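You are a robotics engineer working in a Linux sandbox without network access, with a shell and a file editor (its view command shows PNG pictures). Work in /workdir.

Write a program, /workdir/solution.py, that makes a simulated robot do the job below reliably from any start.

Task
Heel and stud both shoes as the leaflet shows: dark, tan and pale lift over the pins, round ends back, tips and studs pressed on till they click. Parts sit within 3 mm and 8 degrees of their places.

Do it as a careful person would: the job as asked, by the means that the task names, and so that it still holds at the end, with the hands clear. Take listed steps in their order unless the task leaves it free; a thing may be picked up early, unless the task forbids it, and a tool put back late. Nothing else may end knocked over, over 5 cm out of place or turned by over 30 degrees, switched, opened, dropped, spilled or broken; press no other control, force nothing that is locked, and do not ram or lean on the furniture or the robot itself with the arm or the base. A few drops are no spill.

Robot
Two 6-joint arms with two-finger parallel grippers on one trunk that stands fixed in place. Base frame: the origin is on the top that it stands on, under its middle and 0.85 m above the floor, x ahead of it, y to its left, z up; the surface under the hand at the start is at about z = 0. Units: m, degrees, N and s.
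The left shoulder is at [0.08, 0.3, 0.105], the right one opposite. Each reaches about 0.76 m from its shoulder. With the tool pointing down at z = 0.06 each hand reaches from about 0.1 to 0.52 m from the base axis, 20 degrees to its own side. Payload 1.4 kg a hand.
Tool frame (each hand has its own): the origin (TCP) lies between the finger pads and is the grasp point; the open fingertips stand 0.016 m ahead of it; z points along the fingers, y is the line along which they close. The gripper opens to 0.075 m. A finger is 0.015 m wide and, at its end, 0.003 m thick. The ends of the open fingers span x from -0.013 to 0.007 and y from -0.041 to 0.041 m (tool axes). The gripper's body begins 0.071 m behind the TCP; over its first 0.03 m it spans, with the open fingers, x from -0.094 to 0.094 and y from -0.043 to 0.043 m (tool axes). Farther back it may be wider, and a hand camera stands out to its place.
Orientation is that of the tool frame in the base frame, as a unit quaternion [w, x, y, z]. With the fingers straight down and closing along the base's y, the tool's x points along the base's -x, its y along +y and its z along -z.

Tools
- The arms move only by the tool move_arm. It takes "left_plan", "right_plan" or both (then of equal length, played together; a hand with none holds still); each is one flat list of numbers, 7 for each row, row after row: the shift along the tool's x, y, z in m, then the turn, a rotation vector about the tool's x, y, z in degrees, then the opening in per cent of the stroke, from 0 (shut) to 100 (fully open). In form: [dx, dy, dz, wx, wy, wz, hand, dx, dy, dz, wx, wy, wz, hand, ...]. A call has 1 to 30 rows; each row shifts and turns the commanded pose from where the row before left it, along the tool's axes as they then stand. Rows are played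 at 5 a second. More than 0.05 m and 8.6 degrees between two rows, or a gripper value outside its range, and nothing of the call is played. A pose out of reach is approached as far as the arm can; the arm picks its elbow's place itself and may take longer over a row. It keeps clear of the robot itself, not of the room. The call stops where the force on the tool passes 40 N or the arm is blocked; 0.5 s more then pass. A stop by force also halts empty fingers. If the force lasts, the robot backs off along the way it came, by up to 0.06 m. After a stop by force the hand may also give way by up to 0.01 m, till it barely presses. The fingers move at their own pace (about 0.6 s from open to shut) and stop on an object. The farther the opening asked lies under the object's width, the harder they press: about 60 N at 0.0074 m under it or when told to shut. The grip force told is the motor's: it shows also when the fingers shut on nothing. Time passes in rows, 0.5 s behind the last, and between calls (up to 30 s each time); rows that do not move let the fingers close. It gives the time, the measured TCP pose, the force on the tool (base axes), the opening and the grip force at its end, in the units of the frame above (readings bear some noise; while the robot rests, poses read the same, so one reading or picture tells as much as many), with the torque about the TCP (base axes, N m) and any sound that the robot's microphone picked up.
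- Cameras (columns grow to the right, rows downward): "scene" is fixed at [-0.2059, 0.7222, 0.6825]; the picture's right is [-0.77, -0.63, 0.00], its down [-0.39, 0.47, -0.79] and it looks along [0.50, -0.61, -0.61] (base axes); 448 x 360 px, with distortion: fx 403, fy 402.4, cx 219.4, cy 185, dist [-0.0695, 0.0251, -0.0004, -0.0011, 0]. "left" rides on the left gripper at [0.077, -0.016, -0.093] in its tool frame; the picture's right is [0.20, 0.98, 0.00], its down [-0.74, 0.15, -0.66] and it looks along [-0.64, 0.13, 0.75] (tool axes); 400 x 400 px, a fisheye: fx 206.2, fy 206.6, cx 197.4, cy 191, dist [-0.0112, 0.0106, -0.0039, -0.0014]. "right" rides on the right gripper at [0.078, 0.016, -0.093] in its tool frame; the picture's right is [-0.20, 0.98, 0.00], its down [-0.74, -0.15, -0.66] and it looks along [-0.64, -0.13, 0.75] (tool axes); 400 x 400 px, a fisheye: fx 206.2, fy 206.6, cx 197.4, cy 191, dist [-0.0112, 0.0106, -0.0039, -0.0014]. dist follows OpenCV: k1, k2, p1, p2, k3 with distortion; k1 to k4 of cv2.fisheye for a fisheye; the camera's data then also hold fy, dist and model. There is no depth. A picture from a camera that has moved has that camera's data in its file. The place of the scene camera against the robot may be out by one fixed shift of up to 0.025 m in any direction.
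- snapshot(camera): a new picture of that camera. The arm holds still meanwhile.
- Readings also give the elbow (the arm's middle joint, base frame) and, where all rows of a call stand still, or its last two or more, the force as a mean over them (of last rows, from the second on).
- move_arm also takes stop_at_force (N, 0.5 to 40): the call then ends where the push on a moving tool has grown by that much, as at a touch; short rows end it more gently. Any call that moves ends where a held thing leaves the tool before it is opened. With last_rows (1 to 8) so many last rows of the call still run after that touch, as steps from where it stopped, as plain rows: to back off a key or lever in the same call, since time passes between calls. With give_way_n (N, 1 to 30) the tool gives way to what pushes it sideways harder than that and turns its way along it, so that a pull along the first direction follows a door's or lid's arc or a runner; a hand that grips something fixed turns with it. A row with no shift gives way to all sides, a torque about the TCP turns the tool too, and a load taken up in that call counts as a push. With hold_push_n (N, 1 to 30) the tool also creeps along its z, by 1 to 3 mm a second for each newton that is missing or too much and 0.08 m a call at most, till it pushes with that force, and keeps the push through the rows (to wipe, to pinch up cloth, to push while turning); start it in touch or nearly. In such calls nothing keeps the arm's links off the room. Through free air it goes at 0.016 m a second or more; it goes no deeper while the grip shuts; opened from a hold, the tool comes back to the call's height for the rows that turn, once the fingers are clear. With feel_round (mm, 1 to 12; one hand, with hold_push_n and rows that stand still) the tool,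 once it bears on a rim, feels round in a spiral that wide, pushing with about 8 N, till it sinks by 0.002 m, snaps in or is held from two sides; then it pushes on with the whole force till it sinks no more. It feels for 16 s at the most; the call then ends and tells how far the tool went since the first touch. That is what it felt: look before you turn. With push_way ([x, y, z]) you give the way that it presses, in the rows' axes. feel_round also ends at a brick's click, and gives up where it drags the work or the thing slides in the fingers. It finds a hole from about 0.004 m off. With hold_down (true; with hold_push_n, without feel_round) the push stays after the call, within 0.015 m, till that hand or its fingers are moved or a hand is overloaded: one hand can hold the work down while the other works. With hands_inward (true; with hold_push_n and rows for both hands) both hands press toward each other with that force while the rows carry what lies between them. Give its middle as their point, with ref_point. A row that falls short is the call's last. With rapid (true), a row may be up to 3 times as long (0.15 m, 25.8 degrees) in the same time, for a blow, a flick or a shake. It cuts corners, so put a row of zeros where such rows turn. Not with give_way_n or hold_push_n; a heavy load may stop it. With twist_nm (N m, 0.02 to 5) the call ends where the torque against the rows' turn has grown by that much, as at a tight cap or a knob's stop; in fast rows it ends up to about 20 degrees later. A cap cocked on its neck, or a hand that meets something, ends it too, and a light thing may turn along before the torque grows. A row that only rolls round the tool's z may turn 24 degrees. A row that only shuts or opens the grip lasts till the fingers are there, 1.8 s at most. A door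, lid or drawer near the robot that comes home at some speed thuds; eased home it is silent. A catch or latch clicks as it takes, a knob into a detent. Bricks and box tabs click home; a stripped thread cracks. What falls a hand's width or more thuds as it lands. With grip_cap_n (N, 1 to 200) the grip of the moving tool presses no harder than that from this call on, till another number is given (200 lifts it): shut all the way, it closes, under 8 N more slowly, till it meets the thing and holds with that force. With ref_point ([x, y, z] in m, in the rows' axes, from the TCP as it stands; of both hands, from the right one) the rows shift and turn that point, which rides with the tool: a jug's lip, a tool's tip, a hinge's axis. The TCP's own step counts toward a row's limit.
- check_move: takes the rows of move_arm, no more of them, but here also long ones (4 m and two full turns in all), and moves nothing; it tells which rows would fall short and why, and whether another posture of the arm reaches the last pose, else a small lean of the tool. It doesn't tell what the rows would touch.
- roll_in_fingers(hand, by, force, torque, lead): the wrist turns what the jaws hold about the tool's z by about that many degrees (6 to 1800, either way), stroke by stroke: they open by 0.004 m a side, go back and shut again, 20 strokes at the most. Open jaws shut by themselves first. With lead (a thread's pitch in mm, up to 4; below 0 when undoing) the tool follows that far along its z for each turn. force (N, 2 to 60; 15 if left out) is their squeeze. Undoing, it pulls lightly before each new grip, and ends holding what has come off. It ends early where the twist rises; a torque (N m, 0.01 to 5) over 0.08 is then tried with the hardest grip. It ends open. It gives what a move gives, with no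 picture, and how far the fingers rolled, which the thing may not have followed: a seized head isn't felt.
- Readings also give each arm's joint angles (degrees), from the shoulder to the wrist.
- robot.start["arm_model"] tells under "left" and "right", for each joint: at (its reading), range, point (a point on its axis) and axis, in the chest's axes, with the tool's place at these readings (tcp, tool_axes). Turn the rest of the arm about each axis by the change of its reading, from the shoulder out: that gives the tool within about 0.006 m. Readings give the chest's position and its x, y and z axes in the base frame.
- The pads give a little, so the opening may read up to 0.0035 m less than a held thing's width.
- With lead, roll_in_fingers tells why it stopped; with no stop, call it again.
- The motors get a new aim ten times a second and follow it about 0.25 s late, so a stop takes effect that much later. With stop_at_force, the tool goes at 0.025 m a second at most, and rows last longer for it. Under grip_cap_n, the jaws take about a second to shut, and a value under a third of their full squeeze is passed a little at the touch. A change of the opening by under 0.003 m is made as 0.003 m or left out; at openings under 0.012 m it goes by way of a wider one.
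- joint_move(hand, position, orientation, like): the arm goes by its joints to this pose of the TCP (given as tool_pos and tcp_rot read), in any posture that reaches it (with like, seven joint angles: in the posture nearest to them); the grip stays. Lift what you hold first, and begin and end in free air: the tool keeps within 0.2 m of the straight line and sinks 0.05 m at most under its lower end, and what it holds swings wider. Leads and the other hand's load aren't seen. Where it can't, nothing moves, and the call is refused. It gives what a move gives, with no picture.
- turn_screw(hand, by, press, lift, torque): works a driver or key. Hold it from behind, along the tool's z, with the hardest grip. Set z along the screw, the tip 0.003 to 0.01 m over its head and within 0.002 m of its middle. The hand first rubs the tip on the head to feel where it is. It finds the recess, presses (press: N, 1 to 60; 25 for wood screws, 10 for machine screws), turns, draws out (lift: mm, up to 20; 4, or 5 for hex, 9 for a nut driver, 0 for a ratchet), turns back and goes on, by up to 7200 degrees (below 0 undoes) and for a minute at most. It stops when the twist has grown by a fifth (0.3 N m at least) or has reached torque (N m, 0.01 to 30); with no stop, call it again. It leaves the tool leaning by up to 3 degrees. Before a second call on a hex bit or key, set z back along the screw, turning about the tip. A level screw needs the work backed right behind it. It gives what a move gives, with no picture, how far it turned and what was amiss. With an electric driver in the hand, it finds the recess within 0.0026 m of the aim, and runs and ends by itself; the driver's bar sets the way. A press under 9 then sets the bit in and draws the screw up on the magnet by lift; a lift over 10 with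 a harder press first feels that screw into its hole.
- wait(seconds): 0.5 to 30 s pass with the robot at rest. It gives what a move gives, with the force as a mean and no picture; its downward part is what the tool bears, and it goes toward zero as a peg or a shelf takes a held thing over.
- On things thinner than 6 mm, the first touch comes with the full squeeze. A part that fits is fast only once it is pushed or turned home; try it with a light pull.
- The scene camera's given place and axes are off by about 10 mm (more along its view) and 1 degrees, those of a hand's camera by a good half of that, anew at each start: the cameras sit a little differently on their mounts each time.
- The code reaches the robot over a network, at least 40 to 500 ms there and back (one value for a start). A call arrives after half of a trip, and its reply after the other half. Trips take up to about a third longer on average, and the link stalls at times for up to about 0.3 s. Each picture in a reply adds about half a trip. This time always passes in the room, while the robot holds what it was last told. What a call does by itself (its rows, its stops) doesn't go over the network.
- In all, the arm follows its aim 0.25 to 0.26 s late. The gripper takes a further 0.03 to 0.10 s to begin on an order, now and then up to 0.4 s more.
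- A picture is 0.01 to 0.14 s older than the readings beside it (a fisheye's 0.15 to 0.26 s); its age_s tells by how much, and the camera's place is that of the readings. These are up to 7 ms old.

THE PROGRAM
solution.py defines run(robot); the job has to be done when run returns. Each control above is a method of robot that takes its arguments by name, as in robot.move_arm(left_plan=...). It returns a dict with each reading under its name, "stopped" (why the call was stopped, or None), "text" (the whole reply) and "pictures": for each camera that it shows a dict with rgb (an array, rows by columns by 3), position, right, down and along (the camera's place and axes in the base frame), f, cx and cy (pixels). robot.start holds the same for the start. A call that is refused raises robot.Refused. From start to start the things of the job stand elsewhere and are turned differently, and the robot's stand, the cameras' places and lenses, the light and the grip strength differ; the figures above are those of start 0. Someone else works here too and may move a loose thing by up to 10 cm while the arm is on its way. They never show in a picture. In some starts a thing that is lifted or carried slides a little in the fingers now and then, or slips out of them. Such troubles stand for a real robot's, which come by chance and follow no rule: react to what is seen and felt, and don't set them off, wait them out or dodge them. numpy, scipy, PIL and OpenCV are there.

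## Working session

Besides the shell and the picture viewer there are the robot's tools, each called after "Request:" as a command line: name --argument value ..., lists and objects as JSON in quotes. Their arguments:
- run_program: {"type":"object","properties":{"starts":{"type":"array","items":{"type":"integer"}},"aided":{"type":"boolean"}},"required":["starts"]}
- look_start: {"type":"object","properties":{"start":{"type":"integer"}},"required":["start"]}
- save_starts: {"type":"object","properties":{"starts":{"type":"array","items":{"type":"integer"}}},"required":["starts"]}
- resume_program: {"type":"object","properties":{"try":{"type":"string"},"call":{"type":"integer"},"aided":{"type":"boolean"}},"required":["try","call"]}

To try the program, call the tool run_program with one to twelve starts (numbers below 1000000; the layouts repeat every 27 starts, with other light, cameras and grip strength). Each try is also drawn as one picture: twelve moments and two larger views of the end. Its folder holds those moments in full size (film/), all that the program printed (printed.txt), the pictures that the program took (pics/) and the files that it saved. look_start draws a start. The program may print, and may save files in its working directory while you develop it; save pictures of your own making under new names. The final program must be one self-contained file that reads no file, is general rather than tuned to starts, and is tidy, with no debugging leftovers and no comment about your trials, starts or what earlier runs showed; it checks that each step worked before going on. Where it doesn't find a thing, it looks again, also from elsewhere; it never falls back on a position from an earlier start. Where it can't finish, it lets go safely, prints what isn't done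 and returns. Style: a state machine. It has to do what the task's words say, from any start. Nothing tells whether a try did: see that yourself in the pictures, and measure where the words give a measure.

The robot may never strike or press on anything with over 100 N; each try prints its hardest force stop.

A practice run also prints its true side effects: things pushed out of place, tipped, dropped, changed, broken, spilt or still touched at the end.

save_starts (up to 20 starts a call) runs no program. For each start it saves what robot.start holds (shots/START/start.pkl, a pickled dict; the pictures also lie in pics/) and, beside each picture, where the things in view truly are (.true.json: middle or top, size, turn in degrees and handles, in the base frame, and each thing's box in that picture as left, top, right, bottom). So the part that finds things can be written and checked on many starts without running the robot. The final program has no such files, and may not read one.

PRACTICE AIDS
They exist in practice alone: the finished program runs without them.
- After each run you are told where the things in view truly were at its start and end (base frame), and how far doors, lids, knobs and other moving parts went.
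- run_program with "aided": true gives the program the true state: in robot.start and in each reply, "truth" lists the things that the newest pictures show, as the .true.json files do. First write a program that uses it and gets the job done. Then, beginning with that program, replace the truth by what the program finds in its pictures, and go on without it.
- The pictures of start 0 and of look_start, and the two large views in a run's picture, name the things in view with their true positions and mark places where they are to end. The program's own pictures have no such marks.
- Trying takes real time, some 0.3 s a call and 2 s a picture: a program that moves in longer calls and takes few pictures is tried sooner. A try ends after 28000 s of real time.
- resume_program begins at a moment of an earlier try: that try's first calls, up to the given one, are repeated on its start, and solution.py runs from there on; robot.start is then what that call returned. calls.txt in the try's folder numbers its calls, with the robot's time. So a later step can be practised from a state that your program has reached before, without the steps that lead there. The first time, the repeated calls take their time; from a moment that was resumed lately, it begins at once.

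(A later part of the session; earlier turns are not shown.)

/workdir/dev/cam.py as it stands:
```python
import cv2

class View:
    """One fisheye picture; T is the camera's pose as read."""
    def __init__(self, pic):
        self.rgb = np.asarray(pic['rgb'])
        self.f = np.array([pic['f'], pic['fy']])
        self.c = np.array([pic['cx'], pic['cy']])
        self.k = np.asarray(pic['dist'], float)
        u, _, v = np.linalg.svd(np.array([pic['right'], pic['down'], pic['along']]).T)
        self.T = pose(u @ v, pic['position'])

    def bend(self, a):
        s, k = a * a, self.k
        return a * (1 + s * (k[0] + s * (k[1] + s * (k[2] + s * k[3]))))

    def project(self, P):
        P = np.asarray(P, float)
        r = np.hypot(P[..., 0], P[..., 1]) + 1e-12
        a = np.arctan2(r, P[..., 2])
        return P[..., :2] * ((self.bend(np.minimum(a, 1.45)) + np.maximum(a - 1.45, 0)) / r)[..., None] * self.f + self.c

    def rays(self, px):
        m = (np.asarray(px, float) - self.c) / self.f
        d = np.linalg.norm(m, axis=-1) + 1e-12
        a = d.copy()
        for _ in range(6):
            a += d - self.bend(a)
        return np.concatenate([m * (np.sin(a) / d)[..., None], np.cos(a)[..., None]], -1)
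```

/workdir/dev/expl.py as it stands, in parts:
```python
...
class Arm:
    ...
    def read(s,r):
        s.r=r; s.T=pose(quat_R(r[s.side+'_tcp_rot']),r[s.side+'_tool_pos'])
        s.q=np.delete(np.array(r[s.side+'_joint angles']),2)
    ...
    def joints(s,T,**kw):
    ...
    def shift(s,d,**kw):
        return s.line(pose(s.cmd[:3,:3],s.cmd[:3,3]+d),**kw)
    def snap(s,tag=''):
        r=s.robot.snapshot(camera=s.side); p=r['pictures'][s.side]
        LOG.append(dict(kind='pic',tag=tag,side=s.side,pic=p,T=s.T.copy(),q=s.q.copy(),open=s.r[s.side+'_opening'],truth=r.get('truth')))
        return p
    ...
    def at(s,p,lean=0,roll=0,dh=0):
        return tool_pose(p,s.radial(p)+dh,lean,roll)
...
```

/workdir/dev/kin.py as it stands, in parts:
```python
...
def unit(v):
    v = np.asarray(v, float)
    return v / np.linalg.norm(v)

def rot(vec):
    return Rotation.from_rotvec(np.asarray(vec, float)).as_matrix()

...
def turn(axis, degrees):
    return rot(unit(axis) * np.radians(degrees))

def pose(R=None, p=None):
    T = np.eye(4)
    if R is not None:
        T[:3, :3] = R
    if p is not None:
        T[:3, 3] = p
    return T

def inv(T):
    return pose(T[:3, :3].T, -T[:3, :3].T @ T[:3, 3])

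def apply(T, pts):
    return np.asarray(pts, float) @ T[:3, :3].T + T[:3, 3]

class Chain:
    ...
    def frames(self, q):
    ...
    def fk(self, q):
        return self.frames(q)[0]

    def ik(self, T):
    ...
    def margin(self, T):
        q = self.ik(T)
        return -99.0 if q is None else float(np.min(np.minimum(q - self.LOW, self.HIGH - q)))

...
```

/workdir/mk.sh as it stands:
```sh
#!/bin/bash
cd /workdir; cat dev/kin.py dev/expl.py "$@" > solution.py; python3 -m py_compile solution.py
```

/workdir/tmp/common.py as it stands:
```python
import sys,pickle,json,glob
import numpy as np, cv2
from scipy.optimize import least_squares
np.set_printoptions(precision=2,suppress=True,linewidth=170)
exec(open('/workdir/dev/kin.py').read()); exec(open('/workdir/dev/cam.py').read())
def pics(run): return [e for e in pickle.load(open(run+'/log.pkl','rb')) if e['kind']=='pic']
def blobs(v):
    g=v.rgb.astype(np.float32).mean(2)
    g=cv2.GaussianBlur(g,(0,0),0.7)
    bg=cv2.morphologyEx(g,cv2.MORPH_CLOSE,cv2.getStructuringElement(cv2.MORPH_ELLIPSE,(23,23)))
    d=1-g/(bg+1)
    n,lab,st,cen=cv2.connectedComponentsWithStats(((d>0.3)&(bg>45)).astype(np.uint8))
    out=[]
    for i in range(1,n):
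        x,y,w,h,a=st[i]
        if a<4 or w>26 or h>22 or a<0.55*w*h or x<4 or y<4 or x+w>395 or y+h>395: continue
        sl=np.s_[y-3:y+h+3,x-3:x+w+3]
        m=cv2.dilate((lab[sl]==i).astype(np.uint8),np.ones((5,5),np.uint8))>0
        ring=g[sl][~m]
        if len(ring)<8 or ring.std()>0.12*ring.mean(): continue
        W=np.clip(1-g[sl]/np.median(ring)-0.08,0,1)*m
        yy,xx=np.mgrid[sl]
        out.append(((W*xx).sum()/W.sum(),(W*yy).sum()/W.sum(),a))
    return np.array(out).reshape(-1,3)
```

```bash
cd /workdir; cat > tmp/t.py <<'E'
exec(open('tmp/common.py').read())
import warnings; warnings.simplefilter('ignore')
P=pics('runs/005_start0')
truth=json.load(open('shots/0/pics/000_scene.true.json'))['things']
lifts=[t for t in truth if 'lift' in t['name'] and t['tilt']==0]
def marks(s):
    # s: 8 sole holes free (24) + per lift colour (offset, half spacing)
    M=list(s[:24].reshape(8,3))
    for t in lifts:
        k=['dark','tan ','pale'].index(t['name'][:4])
        a=np.radians(t['yaw']+90); u=np.array([np.cos(a),np.sin(a),0])
        for sg in (-1,1): M.append(np.array([*t['centre'][:2],0.018])+u*(s[24+k]+sg*s[27]))
    return np.array(M)
s0=np.array([.265,.175,.12,.265,.128,.12,.312,.172,.12,.312,.132,.12, .265,-.012,.12,.265,-.059,.12,.312,-.016,.12,.312,-.056,.12,0,0,0,.01])
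M=marks(s0)
obs=[];V={}
from itertools import product
for i in (0,2,3,4,5,6,7,8,9,10,11,12,13,14,19,20,21,22,23,28):
    v=View(P[i]['pic']); b=blobs(v)[:,:2]; b=b[np.isfinite(b).all(1)]
    C=apply(inv(v.T),M); rb=v.rays(b); best=None
    for j in range(len(M)):
        for r in rb:
            w=np.cross(unit(C[j]),r)
            if np.linalg.norm(w)>0.2 or C[j]@r<0: continue
            px=v.project(C@rot(w).T); D=np.linalg.norm(px[:,None]-b[None],axis=2)
            sc=np.clip(1-D.min(1)/12,0,1).sum()-np.linalg.norm(w)*3
            if best is None or sc>best[0]: best=(sc,w,D)
    D=best[2]; x=np.r_[-best[1],0,0,0]
    for thr in (12,8,6):
        pr=[(j,D[j].argmin()) for j in range(len(M)) if D[j].min()<thr and D[:,D[j].argmin()].argmin()==j]
        f=lambda x: np.r_[(v.project(apply(inv(v.T@pose(rot(x[:3]),x[3:])),M[[a for a,_ in pr]]))-b[[c for _,c in pr]]).ravel(),x[:3]/0.03,x[3:]/0.005]
        x=least_squares(f,x,loss='soft_l1').x
        px=v.project(apply(inv(v.T@pose(rot(x[:3]),x[3:])),M)); D=np.linalg.norm(px[:,None]-b[None],axis=2)
    print(i,[a for a,_ in pr])
    if len(pr)>=4: V[i]=(v,x); obs+=[(i,a,b[c]) for a,c in pr]
ids=list(V)
def res(z,detail=False):
    M=marks(z[:28]); out=[];pri=[]
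    for n,i in enumerate(ids):
        x=z[28+6*n:34+6*n]; v=V[i][0]; o=[q for q in obs if q[0]==i]
        out.append((v.project(apply(inv(v.T@pose(rot(x[:3]),x[3:])),M[[q[1] for q in o]]))-np.array([q[2] for q in o])).ravel())
        pri+=[x[:3]/0.06,x[3:]/0.012]
    if detail: return out
    return np.concatenate([o/0.25 for o in out]+pri)
z=least_squares(res,np.r_[s0,np.concatenate([V[i][1] for i in ids])],loss='soft_l1',x_scale='jac').x
print(z[:24].reshape(8,3)*1000,z[24:28]*1000)
for n,(i,o) in enumerate(zip(ids,res(z,True))):
    x=z[28+6*n:34+6*n]; v=V[i][0]; Rt=P[i]['T'][:3,:3].T@v.T[:3,:3]
    print(i,P[i]['side'][0],len(o)//2,'rms %.2f'%o.std(),'tool-frame rot',np.degrees(Rt@x[:3]),'shift',Rt@x[3:]*1000,P[i]['q'])
pickle.dump((z,ids,obs,{i:V[i][0].T@pose(rot(z[28+6*n:31+6*n]),z[31+6*n:34+6*n]) for n,i in enumerate(ids)}),open('tmp/ba.pkl','wb'))
E
python3 tmp/t.py
```

```text
0 [8, 9, 10, 11, 12, 13, 14, 15]
2 [10, 11, 13, 14, 15]
3 [10, 11, 13, 14, 15]
4 [10, 11, 14, 15]
5 [0, 2, 3, 8, 9, 10, 12, 13, 14, 15, 17]
6 [0, 1, 2, 3, 8, 9, 12, 13, 14, 16, 17]
7 [0, 1, 2, 3, 12, 13, 14, 16, 17]
8 [0, 1, 2, 3]
9 [0, 1, 2, 3, 12, 13, 14, 17]
10 [5, 7]
11 [5, 7]
12 [4, 7]
13 [1, 2, 3, 5, 7, 13, 14, 15]
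14 [0, 1, 2, 3, 5, 7, 10, 11, 12, 13, 14, 15]
19 [4, 5, 6, 7]
20 [4, 5, 6, 7]
21 [4, 5, 6, 7]
22 [11]
23 [1, 3, 11]
28 [0, 2, 3, 7, 14, 15]
[[261.36 178.88 133.9 ]
 [261.35 136.66 134.23]
 [303.4  176.15 134.4 ]
 [303.48 139.85 134.48]
 [264.35   1.48 123.32]
 [264.07 -45.44 120.96]
 [310.95  -4.41 123.63]
 [310.11 -44.83 122.97]] [ 2.77  1.55 -0.01 11.44]
0 l 8 rms 0.07 tool-frame rot [-1.25  3.2   0.73] shift [ -4.14   0.83 -12.16] [ 0.5 25.2 72.8 82.4 89.5  0.5]
2 l 5 rms 0.04 tool-frame rot [-0.55  3.64  0.34] shift [ 1.95 -0.86 -4.13] [ -6.8 -15.5 118.5  42.7  86.2  -5.6]
3 l 5 rms 0.06 tool-frame rot [-1.57  3.99  0.71] shift [-0.18  3.73 -5.42] [  5.6  -7.2 118.8  34.4  93.    4.5]
4 l 4 rms 0.03 tool-frame rot [-0.1   3.78  0.1 ] shift [-0.18 -3.18 -6.02] [-15.    0.3 117.1  33.6  82.9 -12.9]
5 l 11 rms 0.11 tool-frame rot [-0.55  3.46  0.58] shift [-0.46  2.33 -6.31] [ -7.6 -11.7  94.6  77.9  89.5  -0.7]
6 l 11 rms 0.09 tool-frame rot [-1.66  3.38  0.75] shift [ 1.63 11.63 -7.23] [ 35.8 -15.   95.4  79.1  90.1   0.9]
7 l 9 rms 0.08 tool-frame rot [-0.24  4.05  0.53] shift [ 10.48  14.08 -11.26] [ 59.9 -20.2 104.9  81.2  84.2 -24.1]
8 l 4 rms 0.04 tool-frame rot [-0.87  4.32  0.42] shift [11.38 13.98 -9.44] [ 60.9 -24.5 113.6  68.3  80.9 -21.9]
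9 l 8 rms 0.10 tool-frame rot [-1.51  3.67  1.44] shift [ 5.3  14.46 -8.27] [57.8 -9.8 96.5 72.7 89.4 -0.6]
13 l 8 rms 0.11 tool-frame rot [-1.57  4.05  1.09] shift [-0.49 11.38 -7.16] [38.1  7.9 86.5 65.6 89.7 -0.2]
14 l 12 rms 0.10 tool-frame rot [-1.39  3.84  1.04] shift [-1.04  9.27 -7.26] [29.4  1.6 86.5 71.9 89.8 -0.3]
19 r 4 rms 0.08 tool-frame rot [-0.93 -0.87 -0.59] shift [ 3.68  3.11 -4.17] [42.4 -1.4 92.1 64.8 89.8  0. ]
20 r 4 rms 0.04 tool-frame rot [-0.23 -0.94 -0.6 ] shift [1.47 5.25 8.1 ] [ 46.   -1.2 104.4  36.5  89.8   0.4]
21 r 4 rms 0.05 tool-frame rot [ 0.92 -0.71  0.07] shift [-7.06 17.3  -1.24] [65.  -1.6 91.5 71.  86.6 -9.7]
28 l 6 rms 0.83 tool-frame rot [-1.53 -3.52  1.78] shift [12.38 13.01 -8.13] [ 36.4  11.8  69.7  77.7 104.2  33.8]
```

```bash
cd /workdir; cat > dev/e2.py <<'E'
def hand_pts(side):
    s=1 if side=='left' else -1
    P=[(0,y,0.014,0.008) for y in(-.04,.04)]
    P+=[(-.02,y,-0.03,0.025) for y in(-.05,.05)]
    P+=[(x,y,-0.085,0.025) for x in(-.08,-.01) for y in(-.07,0,.07)]
    P+=[(0.08,-s*.016,-.095,.03),(-.044,0,-.13,.04),(-.044,0,-.18,.045)]
    return np.array(P)
BOX=[((-1,-1,-1),(1,1,0.025)),((0.11,-0.09,0),(0.36,0.205,0.145)),((0.46,0.05,0),(0.7,0.47,0.1)),((0.5,0.05,0),(0.7,0.47,0.28)),((0.2,-0.8,0),(0.6,-0.43,0.35)),((0.45,-0.5,0),(0.7,0,0.12)),((-0.2,-0.06,0),(0.03,0.06,0.6)),((0.0,0.25,0),(0.11,0.35,0.3)),((0.0,-0.35,0),(0.11,-0.25,0.3))]
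def clear(side,T):
    H=hand_pts(side); X=apply(T,H[:,:3])
    return min((np.linalg.norm(np.maximum(np.maximum(np.array(a)-X,X-np.array(b)),0),axis=1)-H[:,3]).min() for a,b in BOX)
def path_ok(A,T):
    q0,q1=A.ch.ik(A.cmd),A.ch.ik(T)
    return all(clear(A.side,A.ch.fk(q0+(q1-q0)*k))>0.008 for k in np.linspace(0.1,1,12))
def tour(A,rng,n,lo,hi,target,tag):
    k=0
    for _ in range(20000):
        p=rng.uniform(lo,hi); T=A.at(p,rng.uniform(-25,45),0,rng.uniform(-100,100))@pose(turn([1,0,0],rng.uniform(-20,20)))
        if A.ch.margin(T)<6 or not path_ok(A,T): continue
        c=apply(inv(T@A.cam),target(p)); 
        a=c/np.linalg.norm(c,axis=1)[:,None]
        if ((a[:,2]>0.62)&(a[:,1]<-0.12)).sum()<3: continue
        A.joints(T); A.robot.wait(seconds=0.5); A.read(A.robot.wait(seconds=0.5)); A.snap(tag); k+=1
        if k>=n: break
def main(robot):
    L,R=Arm(robot,'left'),Arm(robot,'right'); rng=np.random.default_rng(1)
    L.snap('start');R.snap('start')
    lifts=np.array([[.268,.351,.018],[.395,.363,.018],[.309,.268,.018],[.394,.268,.018],[.228,.268,.018]])
    holes=np.array([[x,y,.134] for x in(.261,.303) for y in(.178,.138,-.022,-.062)])
    rack=np.array([[x,y,.012] for x in(.22,.29) for y in(-.197,-.247,-.297,-.347)])
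    LH,RH=L.at([0.30,0.30,0.23],25),R.at([0.30,-0.28,0.23],25)
    R.joints(RH)
    tour(L,rng,16,[.18,.26,.05],[.40,.45,.17],lambda p:lifts,'board')
    L.shift([0,0,max(0,0.12-L.cmd[2,3])]); L.joints(LH)
    tour(L,rng,26,[.13,-.08,.18],[.36,.2,.25],lambda p:holes,'shoe')
    L.joints(LH)
    tour(R,rng,16,[.17,-.36,.05],[.38,-.18,.17],lambda p:rack,'rack')
    R.shift([0,0,max(0,0.12-R.cmd[2,3])]); R.joints(RH)
    tour(R,rng,20,[.18,-.1,.18],[.36,.2,.24],lambda p:holes,'shoe')
    R.joints(RH)
E
./mk.sh dev/e2.py
```

```text
(no output)
```

Request:
run_program --starts '[0,13]'

```text
start 0: the program ran to its end; ended at 436 s after 321 calls; force stops 0; side effects: none; picture: runs/006_start0/film.png
truly, at the start (base frame, m): shoe jack middle [0.235, 0.058, 0.07], turned -90.0 degrees; dark heel lift middle [0.171, 0.415, 0.01], turned -176.0 degrees; tan heel lift middle [0.268, 0.351, 0.013], turned -106.0 degrees; pale heel lift middle [0.395, 0.363, 0.013], turned -90.0 degrees; dark heel lift middle [0.309, 0.268, 0.013], turned -90.0 degrees; tan heel lift middle [0.394, 0.268, 0.013], turned -90.0 degrees; pale heel lift middle [0.228, 0.268, 0.013], turned -90.0 degrees; rubber heel tip middle [0.274, 0.442, 0.013], turned 44.0 degrees; sole stud middle [0.249, -0.22, 0.016], turned -133.0 degrees; sole stud middle [0.148, -0.218, 0.008], turned 173.0 degrees; sole stud middle [0.371, -0.157, 0.008], turned -109.0 degrees; rubber heel tip middle [0.357, 0.458, 0.013], turned -90.0 degrees; sole stud middle [0.364, -0.321, 0.008], turned 48.0 degrees; sole stud middle [0.367, -0.244, 0.008], turned -81.0 degrees; sole stud middle [0.245, -0.403, 0.008], turned -95.0 degrees; sole stud middle [0.331, -0.163, 0.016], turned 159.0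 degrees
truly, at the end (base frame, m): shoe jack middle [0.235, 0.058, 0.07], turned -90.0 degrees; dark heel lift middle [0.171, 0.415, 0.01], turned -176.0 degrees; tan heel lift middle [0.268, 0.351, 0.013], turned -106.0 degrees; pale heel lift middle [0.395, 0.363, 0.013], turned -90.0 degrees; dark heel lift middle [0.309, 0.268, 0.013], turned -90.0 degrees; tan heel lift middle [0.394, 0.268, 0.013], turned -90.0 degrees; pale heel lift middle [0.228, 0.268, 0.013], turned -90.0 degrees; rubber heel tip middle [0.274, 0.442, 0.013], turned 44.0 degrees; sole stud middle [0.249, -0.22, 0.016], turned -133.0 degrees; sole stud middle [0.148, -0.218, 0.008], turned 173.0 degrees; sole stud middle [0.188, -0.174, 0.016], turned 101.0 degrees; sole stud middle [0.371, -0.157, 0.008], turned -109.0 degrees; rubber heel tip middle [0.357, 0.458, 0.013], turned -90.0 degrees; sole stud middle [0.364, -0.321, 0.008], turned 48.0 degrees; sole stud middle [0.367, -0.244, 0.008], turned -81.0 degrees; sole stud middle [0.245, -0.403, 0.008], turned -95.0 degrees
truly, parts that move: parcel scale tare button slides from 0 (shut) to 2 (open) mm: -0 at the start, -0 to -0 on the way, -0 at the end
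open 0.0749 None []
right 299.9 err [ 0.8  0.6 -1.1] [ 0.6  0.4 -0.5] F [2.6, 2.0, 1.9] open 0.0749 None []
right 307.1 err [-2.9 -0.4 -0.2] [-0.5 -0.2 -0.2] F [-5.2, 1.1, -3.9] open 0.0749 None []
right 314.2 err [0.8 1.4 4.1] [ 0.4 -0.7  0.7] F [0.5, 0.8, 1.3] open 0.0749 None []
right 319.4 err [-0.1 -0.2 -5.5] [ 0.6  0.7 -0.6] F [1.3, 0.1, -0.6] open 0.0749 None []
right 323.4 err [-4.3  1.3  0.7] [-0.3  0.2 -0.1] F [-4.8, 0.0, -0.2] open 0.0749 None []
right 327.2 err [-1.1  0.8 -0.3] [-0.3 -0.2 -0.2] F [-4.6, -0.1, -3.5] open 0.0749 None []
right 328.8 err [ 1.7 -3.7 -3.6] [-0.4  0.1 -0.2] F [-0.1, -2.6, -2.6] open 0.0749 None []
right 331.7 err [-2.2 -5.1  0.7] [-0.2  0.5  0.3] F [-0.2, -5.0, -2.3] open 0.0749 None []
right 337.5 err [-2.  -1.5  6. ] [ 0.3 -0.3 -0.3] F [-2.3, -1.9, -2.0] open 0.0749 None []
right 342.9 err [2.4 0.2 1.3] [-0.5 -0.4 -0.2] F [5.1, 3.5, 3.7] open 0.0749 None []
right 347.6 err [-0.3 -2.7  4.7] [ 0.7 -0.5  0.3] F [-7.8, -6.7, -7.4] open 0.0749 None []
right 351.8 err [1.5 1.2 0.8] [-0.3  0.2  0.5] F [4.6, 2.6, 3.9] open 0.0749 None []
right 356.0 err [-2.8  0.8  1.2] [ 0.5 -0.3  0.8] F [-3.1, -1.2, -1.6] open 0.0749 None []
right 361.6 err [2.8 2.9 0.3] [ 0.6  0.2 -0.7] F [1.7, 3.1, 2.8] open 0.0749 None []
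right 368.2 err [ 0.5 -5.9 -0.8] [-0.6  0.5  0.6] F [0.7, -4.2, -2.9] open 0.0749 None []
right 373.4 err [-2.9 -4.   1.3] [ 0.2  0.1 -0.4] F [-6.3, -8.4, -8.0] open 0.0749 None []
right 378.6 err [3.2 3.3 0.9] [ 0.2 -0.8 -0.2] F [3.3, 7.2, 3.0] open 0.0749 None []
right 383.1 err [ 2.1 -7.1  1.6] [-0.6  0.4  0.5] F [-2.5, -7.5, -5.7] open 0.0749 None []
right 388.4 err [ 1.  -1.2  4.1] [0.5 0.  0.3] F [2.5, -0.9, 0.7] open 0.0749 None []
right 393.4 err [0.  0.2 0.1] [-0.2  0.3 -0.2] F [3.4, 4.5, 3.6] open 0.0749 None []
right 397.4 err [-1.1 -0.8  3.6] [-0.2 -0.1 -0.3] F [-2.6, -0.2, 0.2] open 0.0749 None []
right 402.6 err [ 0.6 -2.8  0.8] [0.5 0.  0.2] F [-1.0, -7.2, -5.3] open 0.0749 None []
right 408.1 err [ 2.1  0.9 -1.2] [-0.2 -0.2 -0. ] F [4.5, 3.7, 4.5] open 0.0749 None []
right 413.5 err [-1.6 -4.7  1.8] [-0.1  0.1  0.3] F [-2.4, -4.2, -3.1] open 0.0749 None []
right 417.9 err [ 1.5 -0.3 -2.3] [-0.4  0.2 -0.3] F [-0.1, 2.3, 0.6] open 0.0749 None []
right 424.6 err [ 1.2  0.9 -5. ] [ 0.1  0.7 -0.5] F [0.2, -2.6, -3.1] open 0.0749 None []
right 430.6 err [ 0.4 -1.8  3.4] [ 0.2 -0.9  0.7] F [-3.6, -6.0, -5.3] open 0.0749 None []
right 435.9 err [0.4 1.2 0.6] [0.4 0.3 0.7] F [3.6, 1.9, 3.6] open 0.0749 None []

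start 13: the program ran to its end; ended at 449 s after 321 calls; force stops 0; side effects: none; picture: runs/006_start13/film.png
truly, at the start (base frame, m): shoe jack middle [0.235, 0.058, 0.07], turned -90.0 degrees; dark heel lift middle [0.19, 0.356, 0.013], turned -139.0 degrees; tan heel lift middle [0.311, 0.363, 0.013], turned -90.0 degrees; pale heel lift middle [0.395, 0.363, 0.013], turned -90.0 degrees; dark heel lift middle [0.309, 0.268, 0.013], turned -90.0 degrees; tan heel lift middle [0.394, 0.268, 0.013], turned -90.0 degrees; pale heel lift middle [0.228, 0.268, 0.013], turned -90.0 degrees; rubber heel tip middle [0.276, 0.471, 0.013], turned -58.0 degrees; sole stud middle [0.171, -0.171, 0.008], turned 81.0 degrees; sole stud middle [0.164, -0.206, 0.008], turned 25.0 degrees; sole stud middle [0.252, -0.246, 0.017], turned 94.0 degrees; sole stud middle [0.367, -0.311, 0.008], turned 171.0 degrees; rubber heel tip middle [0.357, 0.458, 0.013], turned -90.0 degrees; sole stud middle [0.361, -0.249, 0.008], turned 150.0 degrees; sole stud middle [0.303, -0.142, 0.008], turned 124.0 degrees; sole stud middle [0.231, -0.401, 0.008], turned -24.0 degrees
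truly, at the end (base frame, m): shoe jack middle [0.235, 0.058, 0.07], turned -90.0 degrees; dark heel lift middle [0.19, 0.356, 0.013], turned -139.0 degrees; tan heel lift middle [0.311, 0.363, 0.013], turned -90.0 degrees; pale heel lift middle [0.395, 0.363, 0.013], turned -90.0 degrees; dark heel lift middle [0.309, 0.268, 0.013], turned -90.0 degrees; tan heel lift middle [0.394, 0.268, 0.013], turned -90.0 degrees; pale heel lift middle [0.228, 0.268, 0.013], turned -90.0 degrees; rubber heel tip middle [0.276, 0.471, 0.013], turned -58.0 degrees; sole stud middle [0.252, -0.246, 0.017], turned 94.0 degrees; sole stud middle [0.367, -0.311, 0.008], turned 171.0 degrees; rubber heel tip middle [0.357, 0.458, 0.013], turned -90.0 degrees; sole stud middle [0.361, -0.249, 0.008], turned 150.0 degrees; sole stud middle [0.303, -0.142, 0.008], turned 124.0 degrees; sole stud middle [0.231, -0.401, 0.008], turned -24.0 degrees; sole stud middle [0.254, -0.32, 0.017], turned -87.0 degrees; eyelet press lever middle [0.295, -0.48, 0.299], turned to -0.0 degrees (shut 0.0, open 50.0)
truly, parts that move: eyelet press lever turns from 0 (shut) to 50 (open) degrees: -0 at the start, -0 to -0 on the way, -0 at the end
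 []
right 309.5 err [-0.2  0.7 -0.4] [ 0.6  0.5 -0.4] F [2.3, -0.2, 1.2] open 0.0749 None []
right 316.8 err [-1.4  0.6 -0.4] [-0.6 -0.1 -0.1] F [-4.7, 0.5, -3.4] open 0.0749 None []
right 324.1 err [0.4 1.4 3.6] [ 0.4 -0.7  0.7] F [-3.4, 2.4, 0.7] open 0.0749 None []
right 329.5 err [ 0.7 -0.4 -4.1] [ 0.5  0.4 -0.6] F [2.2, -0.9, -1.5] open 0.0749 None []
right 333.7 err [-4.1 -0.2  0.5] [-0.4 -0.  -0.1] F [-5.2, 1.3, -2.6] open 0.0749 None []
right 337.7 err [-1.  -0.9 -0.2] [-0.3 -0.5 -0.1] F [-4.1, 0.4, -2.8] open 0.0749 None []
right 339.2 err [ 1.5 -3.5 -1.8] [-0.6  0.5  0.1] F [-1.8, -0.3, -3.9] open 0.0749 None []
right 342.2 err [-1.2 -5.2  0.1] [-0.6  0.5  0.2] F [-1.3, -6.8, -5.6] open 0.0749 None []
right 348.0 err [-2.2 -2.9  3.8] [ 0.3 -0.2 -0.3] F [-5.0, -7.5, -4.6] open 0.0749 None []
right 353.4 err [4.6 1.  1.5] [-0.4 -0.4 -0.1] F [3.8, 3.5, 2.8] open 0.0749 None []
right 358.2 err [ 2.8 -1.8  1.9] [ 0.7 -0.6  0.2] F [-6.0, -7.3, -6.1] open 0.0749 None []
right 362.5 err [ 2.3 -0.4  0.5] [-0.3  0.2  0.5] F [4.4, 2.1, 5.2] open 0.0749 None []
right 366.8 err [-2.2  0.5  1.5] [ 0.5 -0.3  0.9] F [-5.7, -4.3, -6.0] open 0.0749 None []
right 372.5 err [0.3 2.7 0.1] [ 0.5  0.1 -0.5] F [2.2, 2.9, 3.8] open 0.0749 None []
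right 379.2 err [-0.9 -5.1 -2.1] [-0.8  0.5  0.3] F [-0.1, -5.0, -5.0] open 0.0749 None []
right 384.6 err [-1.6 -0.2  2.9] [ 0.4 -0.5 -0.3] F [-6.0, -8.3, -6.6] open 0.0749 None []
right 389.7 err [ 2.1  4.1 -1. ] [ 0.3 -0.9 -0.4] F [0.4, 1.9, 1.1] open 0.0749 None []
right 394.4 err [ 0.3 -6.1  0.9] [-0.7  0.4  0.5] F [-1.8, -7.7, -4.9] open 0.0749 None []
right 399.9 err [ 0.7 -1.8 -0.4] [ 0.4 -0.1  0.6] F [-3.0, -9.6, -7.1] open 0.0749 None []
right 405.1 err [-0.7  0.8 -0.9] [-0.7  0.5 -0.3] F [2.3, 3.3, 2.8] open 0.0749 None []
right 409.2 err [-0.1 -0.6  0.9] [-0.3 -0.1 -0.2] F [3.1, 2.3, 2.5] open 0.0749 None []
right 414.7 err [ 0.2 -2.5  0.2] [ 0.4 -0.1  0.4] F [-1.3, -7.4, -5.4] open 0.0749 None []
right 420.2 err [ 1.3  0.8 -4.5] [-0.7  0.3 -0.3] F [2.7, 3.8, 1.3] open 0.0749 None []
right 425.7 err [-0.5 -2.9  4.5] [ 0.6 -0.3  0.3] F [-7.8, -8.9, -8.1] open 0.0749 None []
right 430.0 err [ 0.2  0.5 -0.4] [-0.3  0.2 -0.2] F [3.9, 4.1, 3.5] open 0.0749 None []
right 436.9 err [ 2.2  0.8 -2.4] [ 0.2  0.2 -0.6] F [0.2, 0.1, -2.1] open 0.0749 None []
right 443.0 err [ 1.1 -1.9  1.6] [ 0.2 -1.   0.1] F [-2.9, -4.2, -3.2] open 0.0749 None []
right 448.5 err [0.6 2.2 0.4] [0.2 0.1 1.3] F [3.2, 0.5, 1.9] open 0.0749 None []
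```

```bash
cd /workdir; cat > tmp/ba2.py <<'E'
exec(open('tmp/common.py').read())
import warnings; warnings.simplefilter('ignore')
run,st=sys.argv[1],sys.argv[2]
P=pics(run)
truth=json.load(open(f'shots/{st}/pics/000_scene.true.json'))['things']
lifts=[t for t in truth if 'lift' in t['name'] and t['tilt']==0 and t['yaw']==-90]
NL=len(lifts)
def marks(s):
    x1,x2,w1,w2,z1,z2,sep,jy,half,rx,ry,rz,rdx,rdy,skew=s[:15]
    M=[[x,jy+c*sep+sg*w,z] for c in(1,-1) for x,w,z in((x1,w1,z1),(x2,w2,z2)) for sg in(1,-1)]
    M+=[[rx+a*rdx,ry+b*rdy+a*skew,rz] for a in(0,1) for b in range(4)]
    for k,t in enumerate(lifts):
        for sg in (-1,1): M.append([s[15+2*k]+sg*half,s[16+2*k],0.018])
    return np.array(M)
s0=np.r_[.2613,.3034,.021,.018,.134,.134,.1,.058,.0114,.22,-.347,.014,.07,.05,0,np.ravel([[t['centre'][0]+{'d':.0028,'t':.0015,'p':0}[t['name'][0]],t['centre'][1]] for t in lifts])]
NS=len(s0); M=marks(s0)
V=[View(e['pic']) for e in P]; B=[blobs(v)[:,:2] for v in V]; B=[b[np.isfinite(b).all(1)] for b in B]
CH={s:Chain(s) for s in('left','right')}
def model(e,v,k):
    ch=CH[e['side']]; q=ch.ik(e['T'])
    return ch.fk(q+k[:6])@inv(ch.fk(q))@v.T@pose(rot(np.radians(k[6:9])),k[9:12]/1000)
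def assoc(i,T0,lim):
    v,b=V[i],B[i]; C=apply(inv(T0),M); best=None
    if len(b)<3: return None
    for j in range(len(M)):
        for r in v.rays(b):
            w=np.cross(unit(C[j]),r)
            if np.linalg.norm(w)>lim or C[j]@r<0: continue
            px=v.project(C@rot(w).T); D=np.linalg.norm(px[:,None]-b[None],axis=2)
            sc=np.clip(1-D.min(1)/8,0,1).sum()-np.linalg.norm(w)*3
            if best is None or sc>best[0]: best=(sc,w,D)
    if best is None: return None
    D=best[2]; x=np.r_[-best[1],0,0,0]
    for thr in (8,4,2):
        pr=[(j,D[j].argmin()) for j in range(len(M)) if D[j].min()<thr and D[:,D[j].argmin()].argmin()==j]
        if len(pr)<4: return None
        f=lambda x: np.r_[(v.project(apply(inv(T0@pose(rot(x[:3]),x[3:])),M[[a for a,_ in pr]]))-b[[c for _,c in pr]]).ravel()*2,x[:3]/0.03,x[3:]/0.005]
        x=least_squares(f,x,loss='soft_l1').x
        px=v.project(apply(inv(T0@pose(rot(x[:3]),x[3:])),M)); D=np.linalg.norm(px[:,None]-b[None],axis=2)
    return np.array([a for a,_ in pr]),b[[c for _,c in pr]],T0@pose(rot(x[:3]),x[3:])
K={'left':np.zeros(12),'right':np.zeros(12)}
for it,lim in enumerate((0.2,0.08,0.05)):
    A={i:assoc(i,model(P[i],V[i],K[P[i]['side']]),lim) for i in range(len(P))}; A={i:a for i,a in A.items() if a}
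    def res(z,detail=False):
        M=marks(z[:NS]); k={'left':z[NS:NS+12],'right':z[NS+12:]}
        out=[(V[i].project(apply(inv(model(P[i],V[i],k[P[i]['side']])),M[a[0]]))-a[1]).ravel() for i,a in A.items()]
        if detail: return out
        return np.concatenate(out+[(z[:NS]-s0)/np.r_[[.005]*7,.0003,[.005]*7,[.0005]*(NS-15)]*5]+[kk/np.r_[[3]*6,[.6]*3,[5]*3] for kk in k.values()])
    z=least_squares(res,np.r_[s0,K['left'],K['right']],loss='cauchy',f_scale=2,x_scale='jac',max_nfev=25).x
    K={'left':z[NS:NS+12],'right':z[NS+12:]}; M=marks(z[:NS])
    r=res(z,True); print(len(A),'of',len(P),'median rms',np.median([np.sqrt((o**2).mean()) for o in r]))
print(z[:NS]*1000); print(K)
print(np.array([np.sqrt((o**2).mean()) for o in r]).round(1))
pickle.dump(dict(A=A,s=z[:NS],K=K,M=M),open(f'tmp/ba_{st}.pkl','wb'))
E
python3 tmp/ba2.py runs/006_start0 0 & python3 tmp/ba2.py runs/006_start13 13 > tmp/o13; wait; cat tmp/o13
```

```text
63 of 80 median rms 1.1574669599091394
73 of 80 median rms 1.2345662142245322
73 of 80 median rms 1.2146805937797454
[ 251.63  294.26   21.2    18.19  135.41  134.55  101.08   60.41   11.44  218.23 -320.43   18.27   69.9    49.73    2.06  377.96  371.48  296.13  274.83  379.55  276.64
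  211.8   272.97]
{'left': array([-0.96,  1.65, -0.36,  3.68,  0.86, -0.73, -0.14,  0.42,  0.27,  1.42,  5.3 , -9.14]), 'right': array([ 1.13, -0.36,  1.26, -0.87, -0.44, -1.62, -0.37,  0.23,  0.02,  0.12,  2.52, -5.99])}
[0.8 1.7 1.9 0.6 0.6 0.9 1.4 2.5 1.9 1.4 1.1 1.  1.8 1.3 0.9 1.3 2.9 1.  1.3 1.1 1.4 1.2 1.9 1.  0.8 0.7 1.  0.9 1.8 0.4 1.1 0.8 0.6 1.6 1.5 0.6 1.6 1.6 1.5 1.8 0.8 1.2
 0.9 1.5 1.2 1.  1.1 1.7 2.  2.3 2.7 0.9 1.1 1.6 0.4 1.8 1.  1.9 1.  1.8 1.1 1.1 0.9 1.6 0.7 1.3 1.  1.3 0.8 1.6 1.9 0.7 1.6]
65 of 80 median rms 0.8935216962043512
74 of 80 median rms 0.8698738181533283
74 of 80 median rms 0.8699512837693641
[ 261.27  303.26   21.19   18.06  137.06  136.69   99.96   56.22   11.49  216.82 -353.55   20.32   70.68   50.71   -0.57  317.11  357.75  401.17  356.28  315.62  262.84
  399.36  261.49  231.49  264.27]
{'left': array([ 1.01, -0.48,  0.81, -2.53,  0.37,  3.26, -0.49, -0.16, -0.13, -0.9 , -0.36, -7.64]), 'right': array([-0.42,  1.19, -1.14,  2.03,  0.93, -3.37, -0.  , -0.05, -0.03, -4.45,  4.98, -1.09])}
[0.8 1.6 0.3 0.9 0.9 0.6 0.3 0.6 0.7 0.4 0.3 1.2 0.4 0.6 0.4 0.5 0.6 0.6 0.8 1.3 1.5 0.8 0.5 1.  1.8 0.8 0.8 0.9 0.7 0.5 3.  1.4 0.8 0.9 1.1 1.  0.4 0.6 1.7 0.7 0.9 0.7
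 0.8 0.7 0.7 1.1 0.7 0.3 2.1 1.  1.6 1.1 1.3 0.7 0.9 1.  1.4 1.8 1.8 0.8 1.  1.9 1.  1.6 0.8 1.4 0.9 1.  0.6 0.8 1.3 1.4 1.3 1.3]
```

```bash
cd /workdir; cat > tmp/ba3.py <<'E'
exec(open('tmp/common.py').read())
import warnings; warnings.simplefilter('ignore')
run,st=sys.argv[1],sys.argv[2]
log=pickle.load(open(run+'/log.pkl','rb')); P=[]; last={}
for e in log:
    if e['kind']=='move': e['prev']=last.get(e['side']); last[e['side']]=e
    else: e['mv']=last.get(e['side']); P.append(e)
D=pickle.load(open(f'tmp/ba_{st}.pkl','rb')); A=D['A']
truth=json.load(open(f'shots/{st}/pics/000_scene.true.json'))['things']
lifts=[t for t in truth if 'lift' in t['name'] and t['tilt']==0 and t['yaw']==-90]
def marks(s):
    x1,x2,w1,w2,z1,z2,sep,jy,half,rx,ry,rz,rdx,rdy,skew=s[:15]
    M=[[x,jy+c*sep+sg*w,z] for c in(1,-1) for x,w,z in((x1,w1,z1),(x2,w2,z2)) for sg in(1,-1)]
    M+=[[rx+a*rdx,ry+b*rdy+a*skew,rz] for a in(0,1) for b in range(4)]
    for k,t in enumerate(lifts):
        for sg in (-1,1): M.append([s[15+2*k]+sg*half,s[16+2*k],0.018])
    return np.array(M)
s0=np.r_[.2613,.3034,.021,.018,.134,.134,.1,.058,.0114,.22,-.347,.018,.07,.05,0,np.ravel([[t['centre'][0]+{'d':.0028,'t':.0015,'p':0}[t['name'][0]],t['centre'][1]] for t in lifts])]
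NS=len(s0); V=[View(e['pic']) for e in P]; CH={s:Chain(s) for s in('left','right')}
# free poses first
ids=list(A); 
from scipy.sparse import lil_matrix
def res0(z):
    M=marks(z[:NS]); out=[]
    for n,i in enumerate(ids):
        x=z[NS+6*n:NS+6*n+6]; out.append(np.r_[(V[i].project(apply(inv(A[i][2]@pose(rot(x[:3]),x[3:])),M[A[i][0]]))-A[i][1]).ravel()/0.1,x[:3]/.1,x[3:]/.03])
    return np.concatenate(out+[(z[:NS]-s0)/np.r_[[.005]*7,.0003,[.005],.002,.002,.002,.002,.002,.0003,[.0005]*(NS-15)]])
S=lil_matrix((len(res0(np.r_[s0,np.zeros(6*len(ids))])),NS+6*len(ids))); S[:,:NS]=1; r=0
for n,i in enumerate(ids):
    m=2*len(A[i][0])+6; S[r:r+m,NS+6*n:NS+6*n+6]=1; r+=m
def gn(f,z,S,its=12):
    from scipy.optimize._numdiff import approx_derivative
    for _ in range(its):
        r=f(z); J=approx_derivative(f,z,method='2-point',abs_step=1e-6,sparsity=S).toarray(); w=1/(1+(r/(3 if _>3 else 50))**2); w[-NS:]=1
        z=z-np.linalg.solve(J.T@(J*w[:,None]),J.T@(w*r))
    return z,r
z,r=gn(res0,np.r_[s0,np.zeros(6*len(ids))],S)
print('shape',z[:NS]*1000,'med px',np.median(abs(r))*.1)
M=marks(z[:NS]); out={}
for n,i in enumerate(ids):
    x=z[NS+6*n:NS+6*n+6]; T=A[i][2]@pose(rot(x[:3]),x[3:])
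    e=V[i].project(apply(inv(T),M[A[i][0]]))-A[i][1]; k=np.linalg.norm(e,axis=1)<0.5
    if k.sum()>=4: out[i]=dict(T=T,X=M[A[i][0]][k],px=A[i][1][k],e=P[i],ids=A[i][0][k])
pickle.dump(out,open(f'tmp/pnp_{st}.pkl','wb')); print(len(out))
E
python3 tmp/ba3.py runs/006_start0 0 & python3 tmp/ba3.py runs/006_start13 13 > tmp/o13; wait; cat tmp/o13
cat > tmp/ba4.py <<'E'
exec(open('tmp/common.py').read())
CH={s:Chain(s) for s in('left','right')}
def grav(ch,q):
    # gravity torque proxies per joint via potential energy gradient
    def U(q):
        T,F=ch.frames(q); 
        return 9.81*(1.2*(F[0,2]+F[1,2])/2+0.9*(F[1,2]+F[2,2])/2+0.4*F[3,2]+0.8*apply(T,[-0.044,0,-0.11])[2])
    return np.array([-(U(q+np.eye(6)[j]*.01)-U(q))/np.radians(.01) for j in range(6)])
for st in (0,13):
  D=pickle.load(open(f'tmp/pnp_{st}.pkl','rb'))
  for side in('left','right'):
    E=[d for d in D.values() if d['e']['side']==side]; ch=CH[side]
    for d in E:
        d['v']=View(d['e']['pic']); d['q']=ch.ik(d['e']['T']); d['g']=grav(ch,d['q']); d['C']=inv(ch.fk(d['q']))@d['v'].T
        mv=d['e']['mv']; d['lag']=ch.ik(mv['cmd'])-d['q'] if mv else np.zeros(6)
        d['dir']=np.sign(ch.ik(mv['cmd'])-ch.ik(mv['prev']['cmd'])) if mv and mv['prev'] else np.zeros(6)
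    names=dict(off=(0,6,3),mount=(6,12,[.6]*3+[5]*3),base=(12,15,10),tilt=(15,17,1),sag=(17,23,1),lash=(23,29,1),dirn=(29,35,.5),tool=(35,38,3),gain=(38,44,3))
    def model(d,k):
        q=d['q']+k[:6]+k[17:23]*d['g']+k[23:29]*np.tanh(d['g']/0.15)+k[29:35]*d['dir']+k[38:44]*(d['q']-[30,0,100,60,90,0])/100
        B=pose(rot(np.radians([k[15],k[16],0])),k[12:15]/1000)
        return B@ch.fk(q)@pose(rot(np.radians(k[35:38])))@d['C']@pose(rot(np.radians(k[6:9])),k[9:12]/1000)
    for use in (('off','mount','base'),('off','mount','base','sag','lash'),('off','mount','base','dirn'),('off','mount','base','sag','lash','dirn'),('off','mount','base','sag','lash','dirn','tilt','gain')):
        idx=np.concatenate([np.arange(*names[n][:2]) for n in use]); sg=np.concatenate([np.ones(names[n][1]-names[n][0])*names[n][2] for n in use])
        def res(x):
            k=np.zeros(44); k[idx]=x
            return np.concatenate([(d['v'].project(apply(inv(model(d,k)),d['X']))-d['px']).ravel()*2 for d in E]+[x/sg])
        s=least_squares(res,np.zeros(len(idx)),max_nfev=8); k=np.zeros(44); k[idx]=s.x
        print(st,side,'rms px %.2f'%(s.fun[:-len(idx)].std()/2),' '.join('%s%s'%(n,k[slice(*names[n][:2])]) for n in use) if len(use)in(3,6,8) else use)
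E
python3 tmp/ba4.py
```

```text
shape [ 259.85  302.08   21.1    18.11  135.72  135.67  100.65   57.14   11.54  223.13 -327.39   17.54   70.62   50.5     0.19  395.87  363.65  311.41  268.22  395.66  268.22
  227.03  268.14] med px 0.025196759493525178
70
shape [ 260.22  302.15   20.97   17.98  135.14  135.17   99.83   58.13   11.52  221.59 -346.76   18.29   69.85   49.97    0.05  311.69  362.96  395.9   362.94  311.75  267.9
  395.73  267.87  227.68  267.91] med px 0.023982229725106663
73
0 left rms px 0.93 off[ 0.32  0.37 -0.33  4.41  0.76 -0.55] mount[-0.8   0.33  0.47  1.6   3.39 -9.3 ] base[17.85 -1.36 -5.75]
0 left rms px 0.84 ('off', 'mount', 'base', 'sag', 'lash')
0 left rms px 0.73 ('off', 'mount', 'base', 'dirn')
0 left rms px 0.55 off[ 0.4  -0.08 -0.96  3.85  0.89 -0.51] mount[-0.61  0.34  0.47  1.34  1.85 -7.35] base[17.73 -1.14 -1.45] sag[ 0.    0.07  0.27  0.08 -2.37  0.  ] lash[ 0.   -0.01 -0.11  0.26  0.74 -0.  ] dirn[-0.2  -0.03  0.03 -0.   -0.07 -0.07]
0 left rms px 0.25 off[ 0.19 -0.14  1.03  2.61  0.75 -0.63] mount[-0.33  0.25  0.26  2.    2.41 -6.96] base[19.25 -1.39 -0.72] sag[-0.    0.14  0.    0.82 -0.2  -0.  ] lash[-0.   -0.02  0.11  0.2   0.52 -0.  ] dirn[-0.17 -0.04 -0.01 -0.02 -0.05 -0.09] tilt[ 0.04 -1.04] gain[ 0.25 -0.48  0.73  1.38  0.67 -0.  ]
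0 right rms px 0.81 off[ 0.13  0.39  0.01 -0.83  0.04 -1.81] mount[ 0.32  0.27 -0.01  0.19  3.35 -5.4 ] base[-2.12 -2.16 -0.09]
0 right rms px 0.68 ('off', 'mount', 'base', 'sag', 'lash')
0 right rms px 0.58 ('off', 'mount', 'base', 'dirn')
0 right rms px 0.45 off[-0.02  0.41 -0.98 -1.02 -0.04 -1.97] mount[ 0.1   0.27  0.07  0.14 -0.36 -2.76] base[-3.11 -2.21  4.39] sag[-0.    0.01  0.25  0.3   0.27 -0.  ] lash[-0.    0.05 -0.11  0.12  0.3  -0.  ] dirn[-0.18 -0.02 -0.01  0.01 -0.11 -0.07]
0 right rms px 0.22 off[-0.21  0.08  0.09 -1.89 -0.07 -1.96] mount[ 0.04  0.32  0.12 -0.02  0.75 -4.43] base[-1.32 -1.28  1.66] sag[ 0.    0.02  0.18  0.79  0.57 -0.  ] lash[-0.    0.01  0.01  0.13  0.33  0.  ] dirn[-0.18 -0.03 -0.03 -0.03 -0.1  -0.07] tilt[-0.21 -0.64] gain[0.48 0.96 0.85 1.98 0.96 0.06]
13 left rms px 0.74 off[ 0.05  0.56 -0.37 -2.    0.27  3.  ] mount[-0.96  0.22  0.06 -2.77 -2.4  -7.53] base[-7.21  0.57 -0.57]
13 left rms px 0.68 ('off', 'mount', 'base', 'sag', 'lash')
13 left rms px 0.49 ('off', 'mount', 'base', 'dirn')
13 left rms px 0.39 off[ 0.06 -0.33 -0.52 -2.39  0.31  3.01] mount[-0.74  0.3   0.09 -3.2  -3.64 -5.28] base[-7.46  0.61  2.42] sag[ 0.    0.1   0.15  0.32 -0.17  0.  ] lash[ 0.    0.08 -0.06  0.07  0.33  0.  ] dirn[-0.17 -0.02  0.01 -0.01 -0.05 -0.06]
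13 left rms px 0.20 off[-0.01 -0.03 -0.16 -2.36  0.38  3.13] mount[-0.48  0.12  0.04 -2.38 -2.58 -5.36] base[-6.91  0.27 -0.69] sag[-0.    0.11  0.05  0.13 -0.1   0.  ] lash[ 0.   -0.04 -0.02  0.07  0.22 -0.  ] dirn[-0.14 -0.02 -0.01 -0.01 -0.04 -0.06] tilt[ 0.02 -0.7 ] gain[-0.04 -0.66 -0.05 -0.31 -0.26  0.01]
13 right rms px 0.71 off[ 0.6   0.28 -0.78  2.69  0.75 -3.02] mount[-0.52 -0.1  -0.11 -4.28  4.56 -1.37] base[ 8.97  2.13 -6.65]
13 right rms px 0.55 ('off', 'mount', 'base', 'sag', 'lash')
13 right rms px 0.48 ('off', 'mount', 'base', 'dirn')
13 right rms px 0.33 off[ 0.48 -0.21 -0.95  2.2   0.62 -3.17] mount[-0.53 -0.1  -0.06 -4.25  2.12  1.14] base[ 8.45  1.8  -2.59] sag[ 0.    0.06  0.15  0.18 -0.25  0.  ] lash[-0.   -0.02 -0.11  0.17  0.35  0.  ] dirn[-0.16  0.02  0.01 -0.02 -0.1  -0.05]
13 right rms px 0.27 off[ 0.37  0.15 -0.34  1.75  0.58 -3.25] mount[-0.56 -0.09  0.04 -4.34  2.64  0.5 ] base[ 8.94  2.   -3.26] sag[ 0.    0.    0.1   0.12 -0.19 -0.  ] lash[-0.    0.02 -0.04  0.19  0.29 -0.  ] dirn[-0.16  0.    0.01 -0.03 -0.1  -0.08] tilt[-0.04 -0.5 ] gain[-0.04  0.31 -0.22  0.07  0.09  0.05]
```

```bash
cd /workdir
cat > tmp/ortho.py <<'E'
exec(open('tmp/common.py').read())
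D=pickle.load(open('tmp/pnp_13.pkl','rb'))
def sample(d,X):
    v=View(d['e']['pic']); C=apply(inv(d['T']),X); px=v.project(C).astype(np.float32)
    im=cv2.remap(v.rgb,px[...,0],px[...,1],cv2.INTER_CUBIC).astype(np.float32)
    ok=(np.linalg.norm(px-[200,200],axis=-1)<215)&(px[...,1]>2)&(px[...,1]<150)&(px[...,0]>2)&(px[...,0]<397)
    return im,ok/np.linalg.norm(C,axis=-1)**4
def avg(X,sel):
    S=0;W=1e-9
    for i,d in D.items():
        if not sel(d): continue
        im,w=sample(d,X); S=S+im*w[...,None]; W=W+w[...,None]
    return (S/W).clip(0,255).astype(np.uint8)[...,::-1].copy()
def grid(im,x0,y0,res,flip=False):
    for k in range(0,max(im.shape),int(10/res)):
        im[::4,k:k+1]=255; im[k:k+1,::4]=255
        cv2.putText(im,str(int(x0+k*res)),(k+1,10),0,.35,(0,255,255)); cv2.putText(im,str(int(y0-k*res)),(1,k+11),0,.35,(0,255,255))
    return im
E
cat > tmp/t.py <<'E'
exec(open('tmp/ortho.py').read())
res=0.2; shoe=lambda d:d['e']['tag']=='shoe'
xs=np.arange(-130,130,res); ys=np.arange(50,-50,-res); zs=np.arange(160,80,-res)
X=np.stack(np.broadcast_arrays(235+xs[None],158+ys[:,None],135),-1)/1000
a=grid(avg(X,shoe),-130,50,res)
X=np.stack(np.broadcast_arrays(235+xs[None],158+ys[:,None],105),-1)/1000
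b=grid(avg(X,shoe),-130,50,res)
X=np.stack(np.broadcast_arrays(235+xs[None],158,zs[:,None]),-1)/1000
c=grid(avg(X,shoe),-130,160,res)
cv2.imwrite('tmp/a.png',np.vstack([a,b,c]))
E
python3 tmp/t.py
```

```text
(no output)
```

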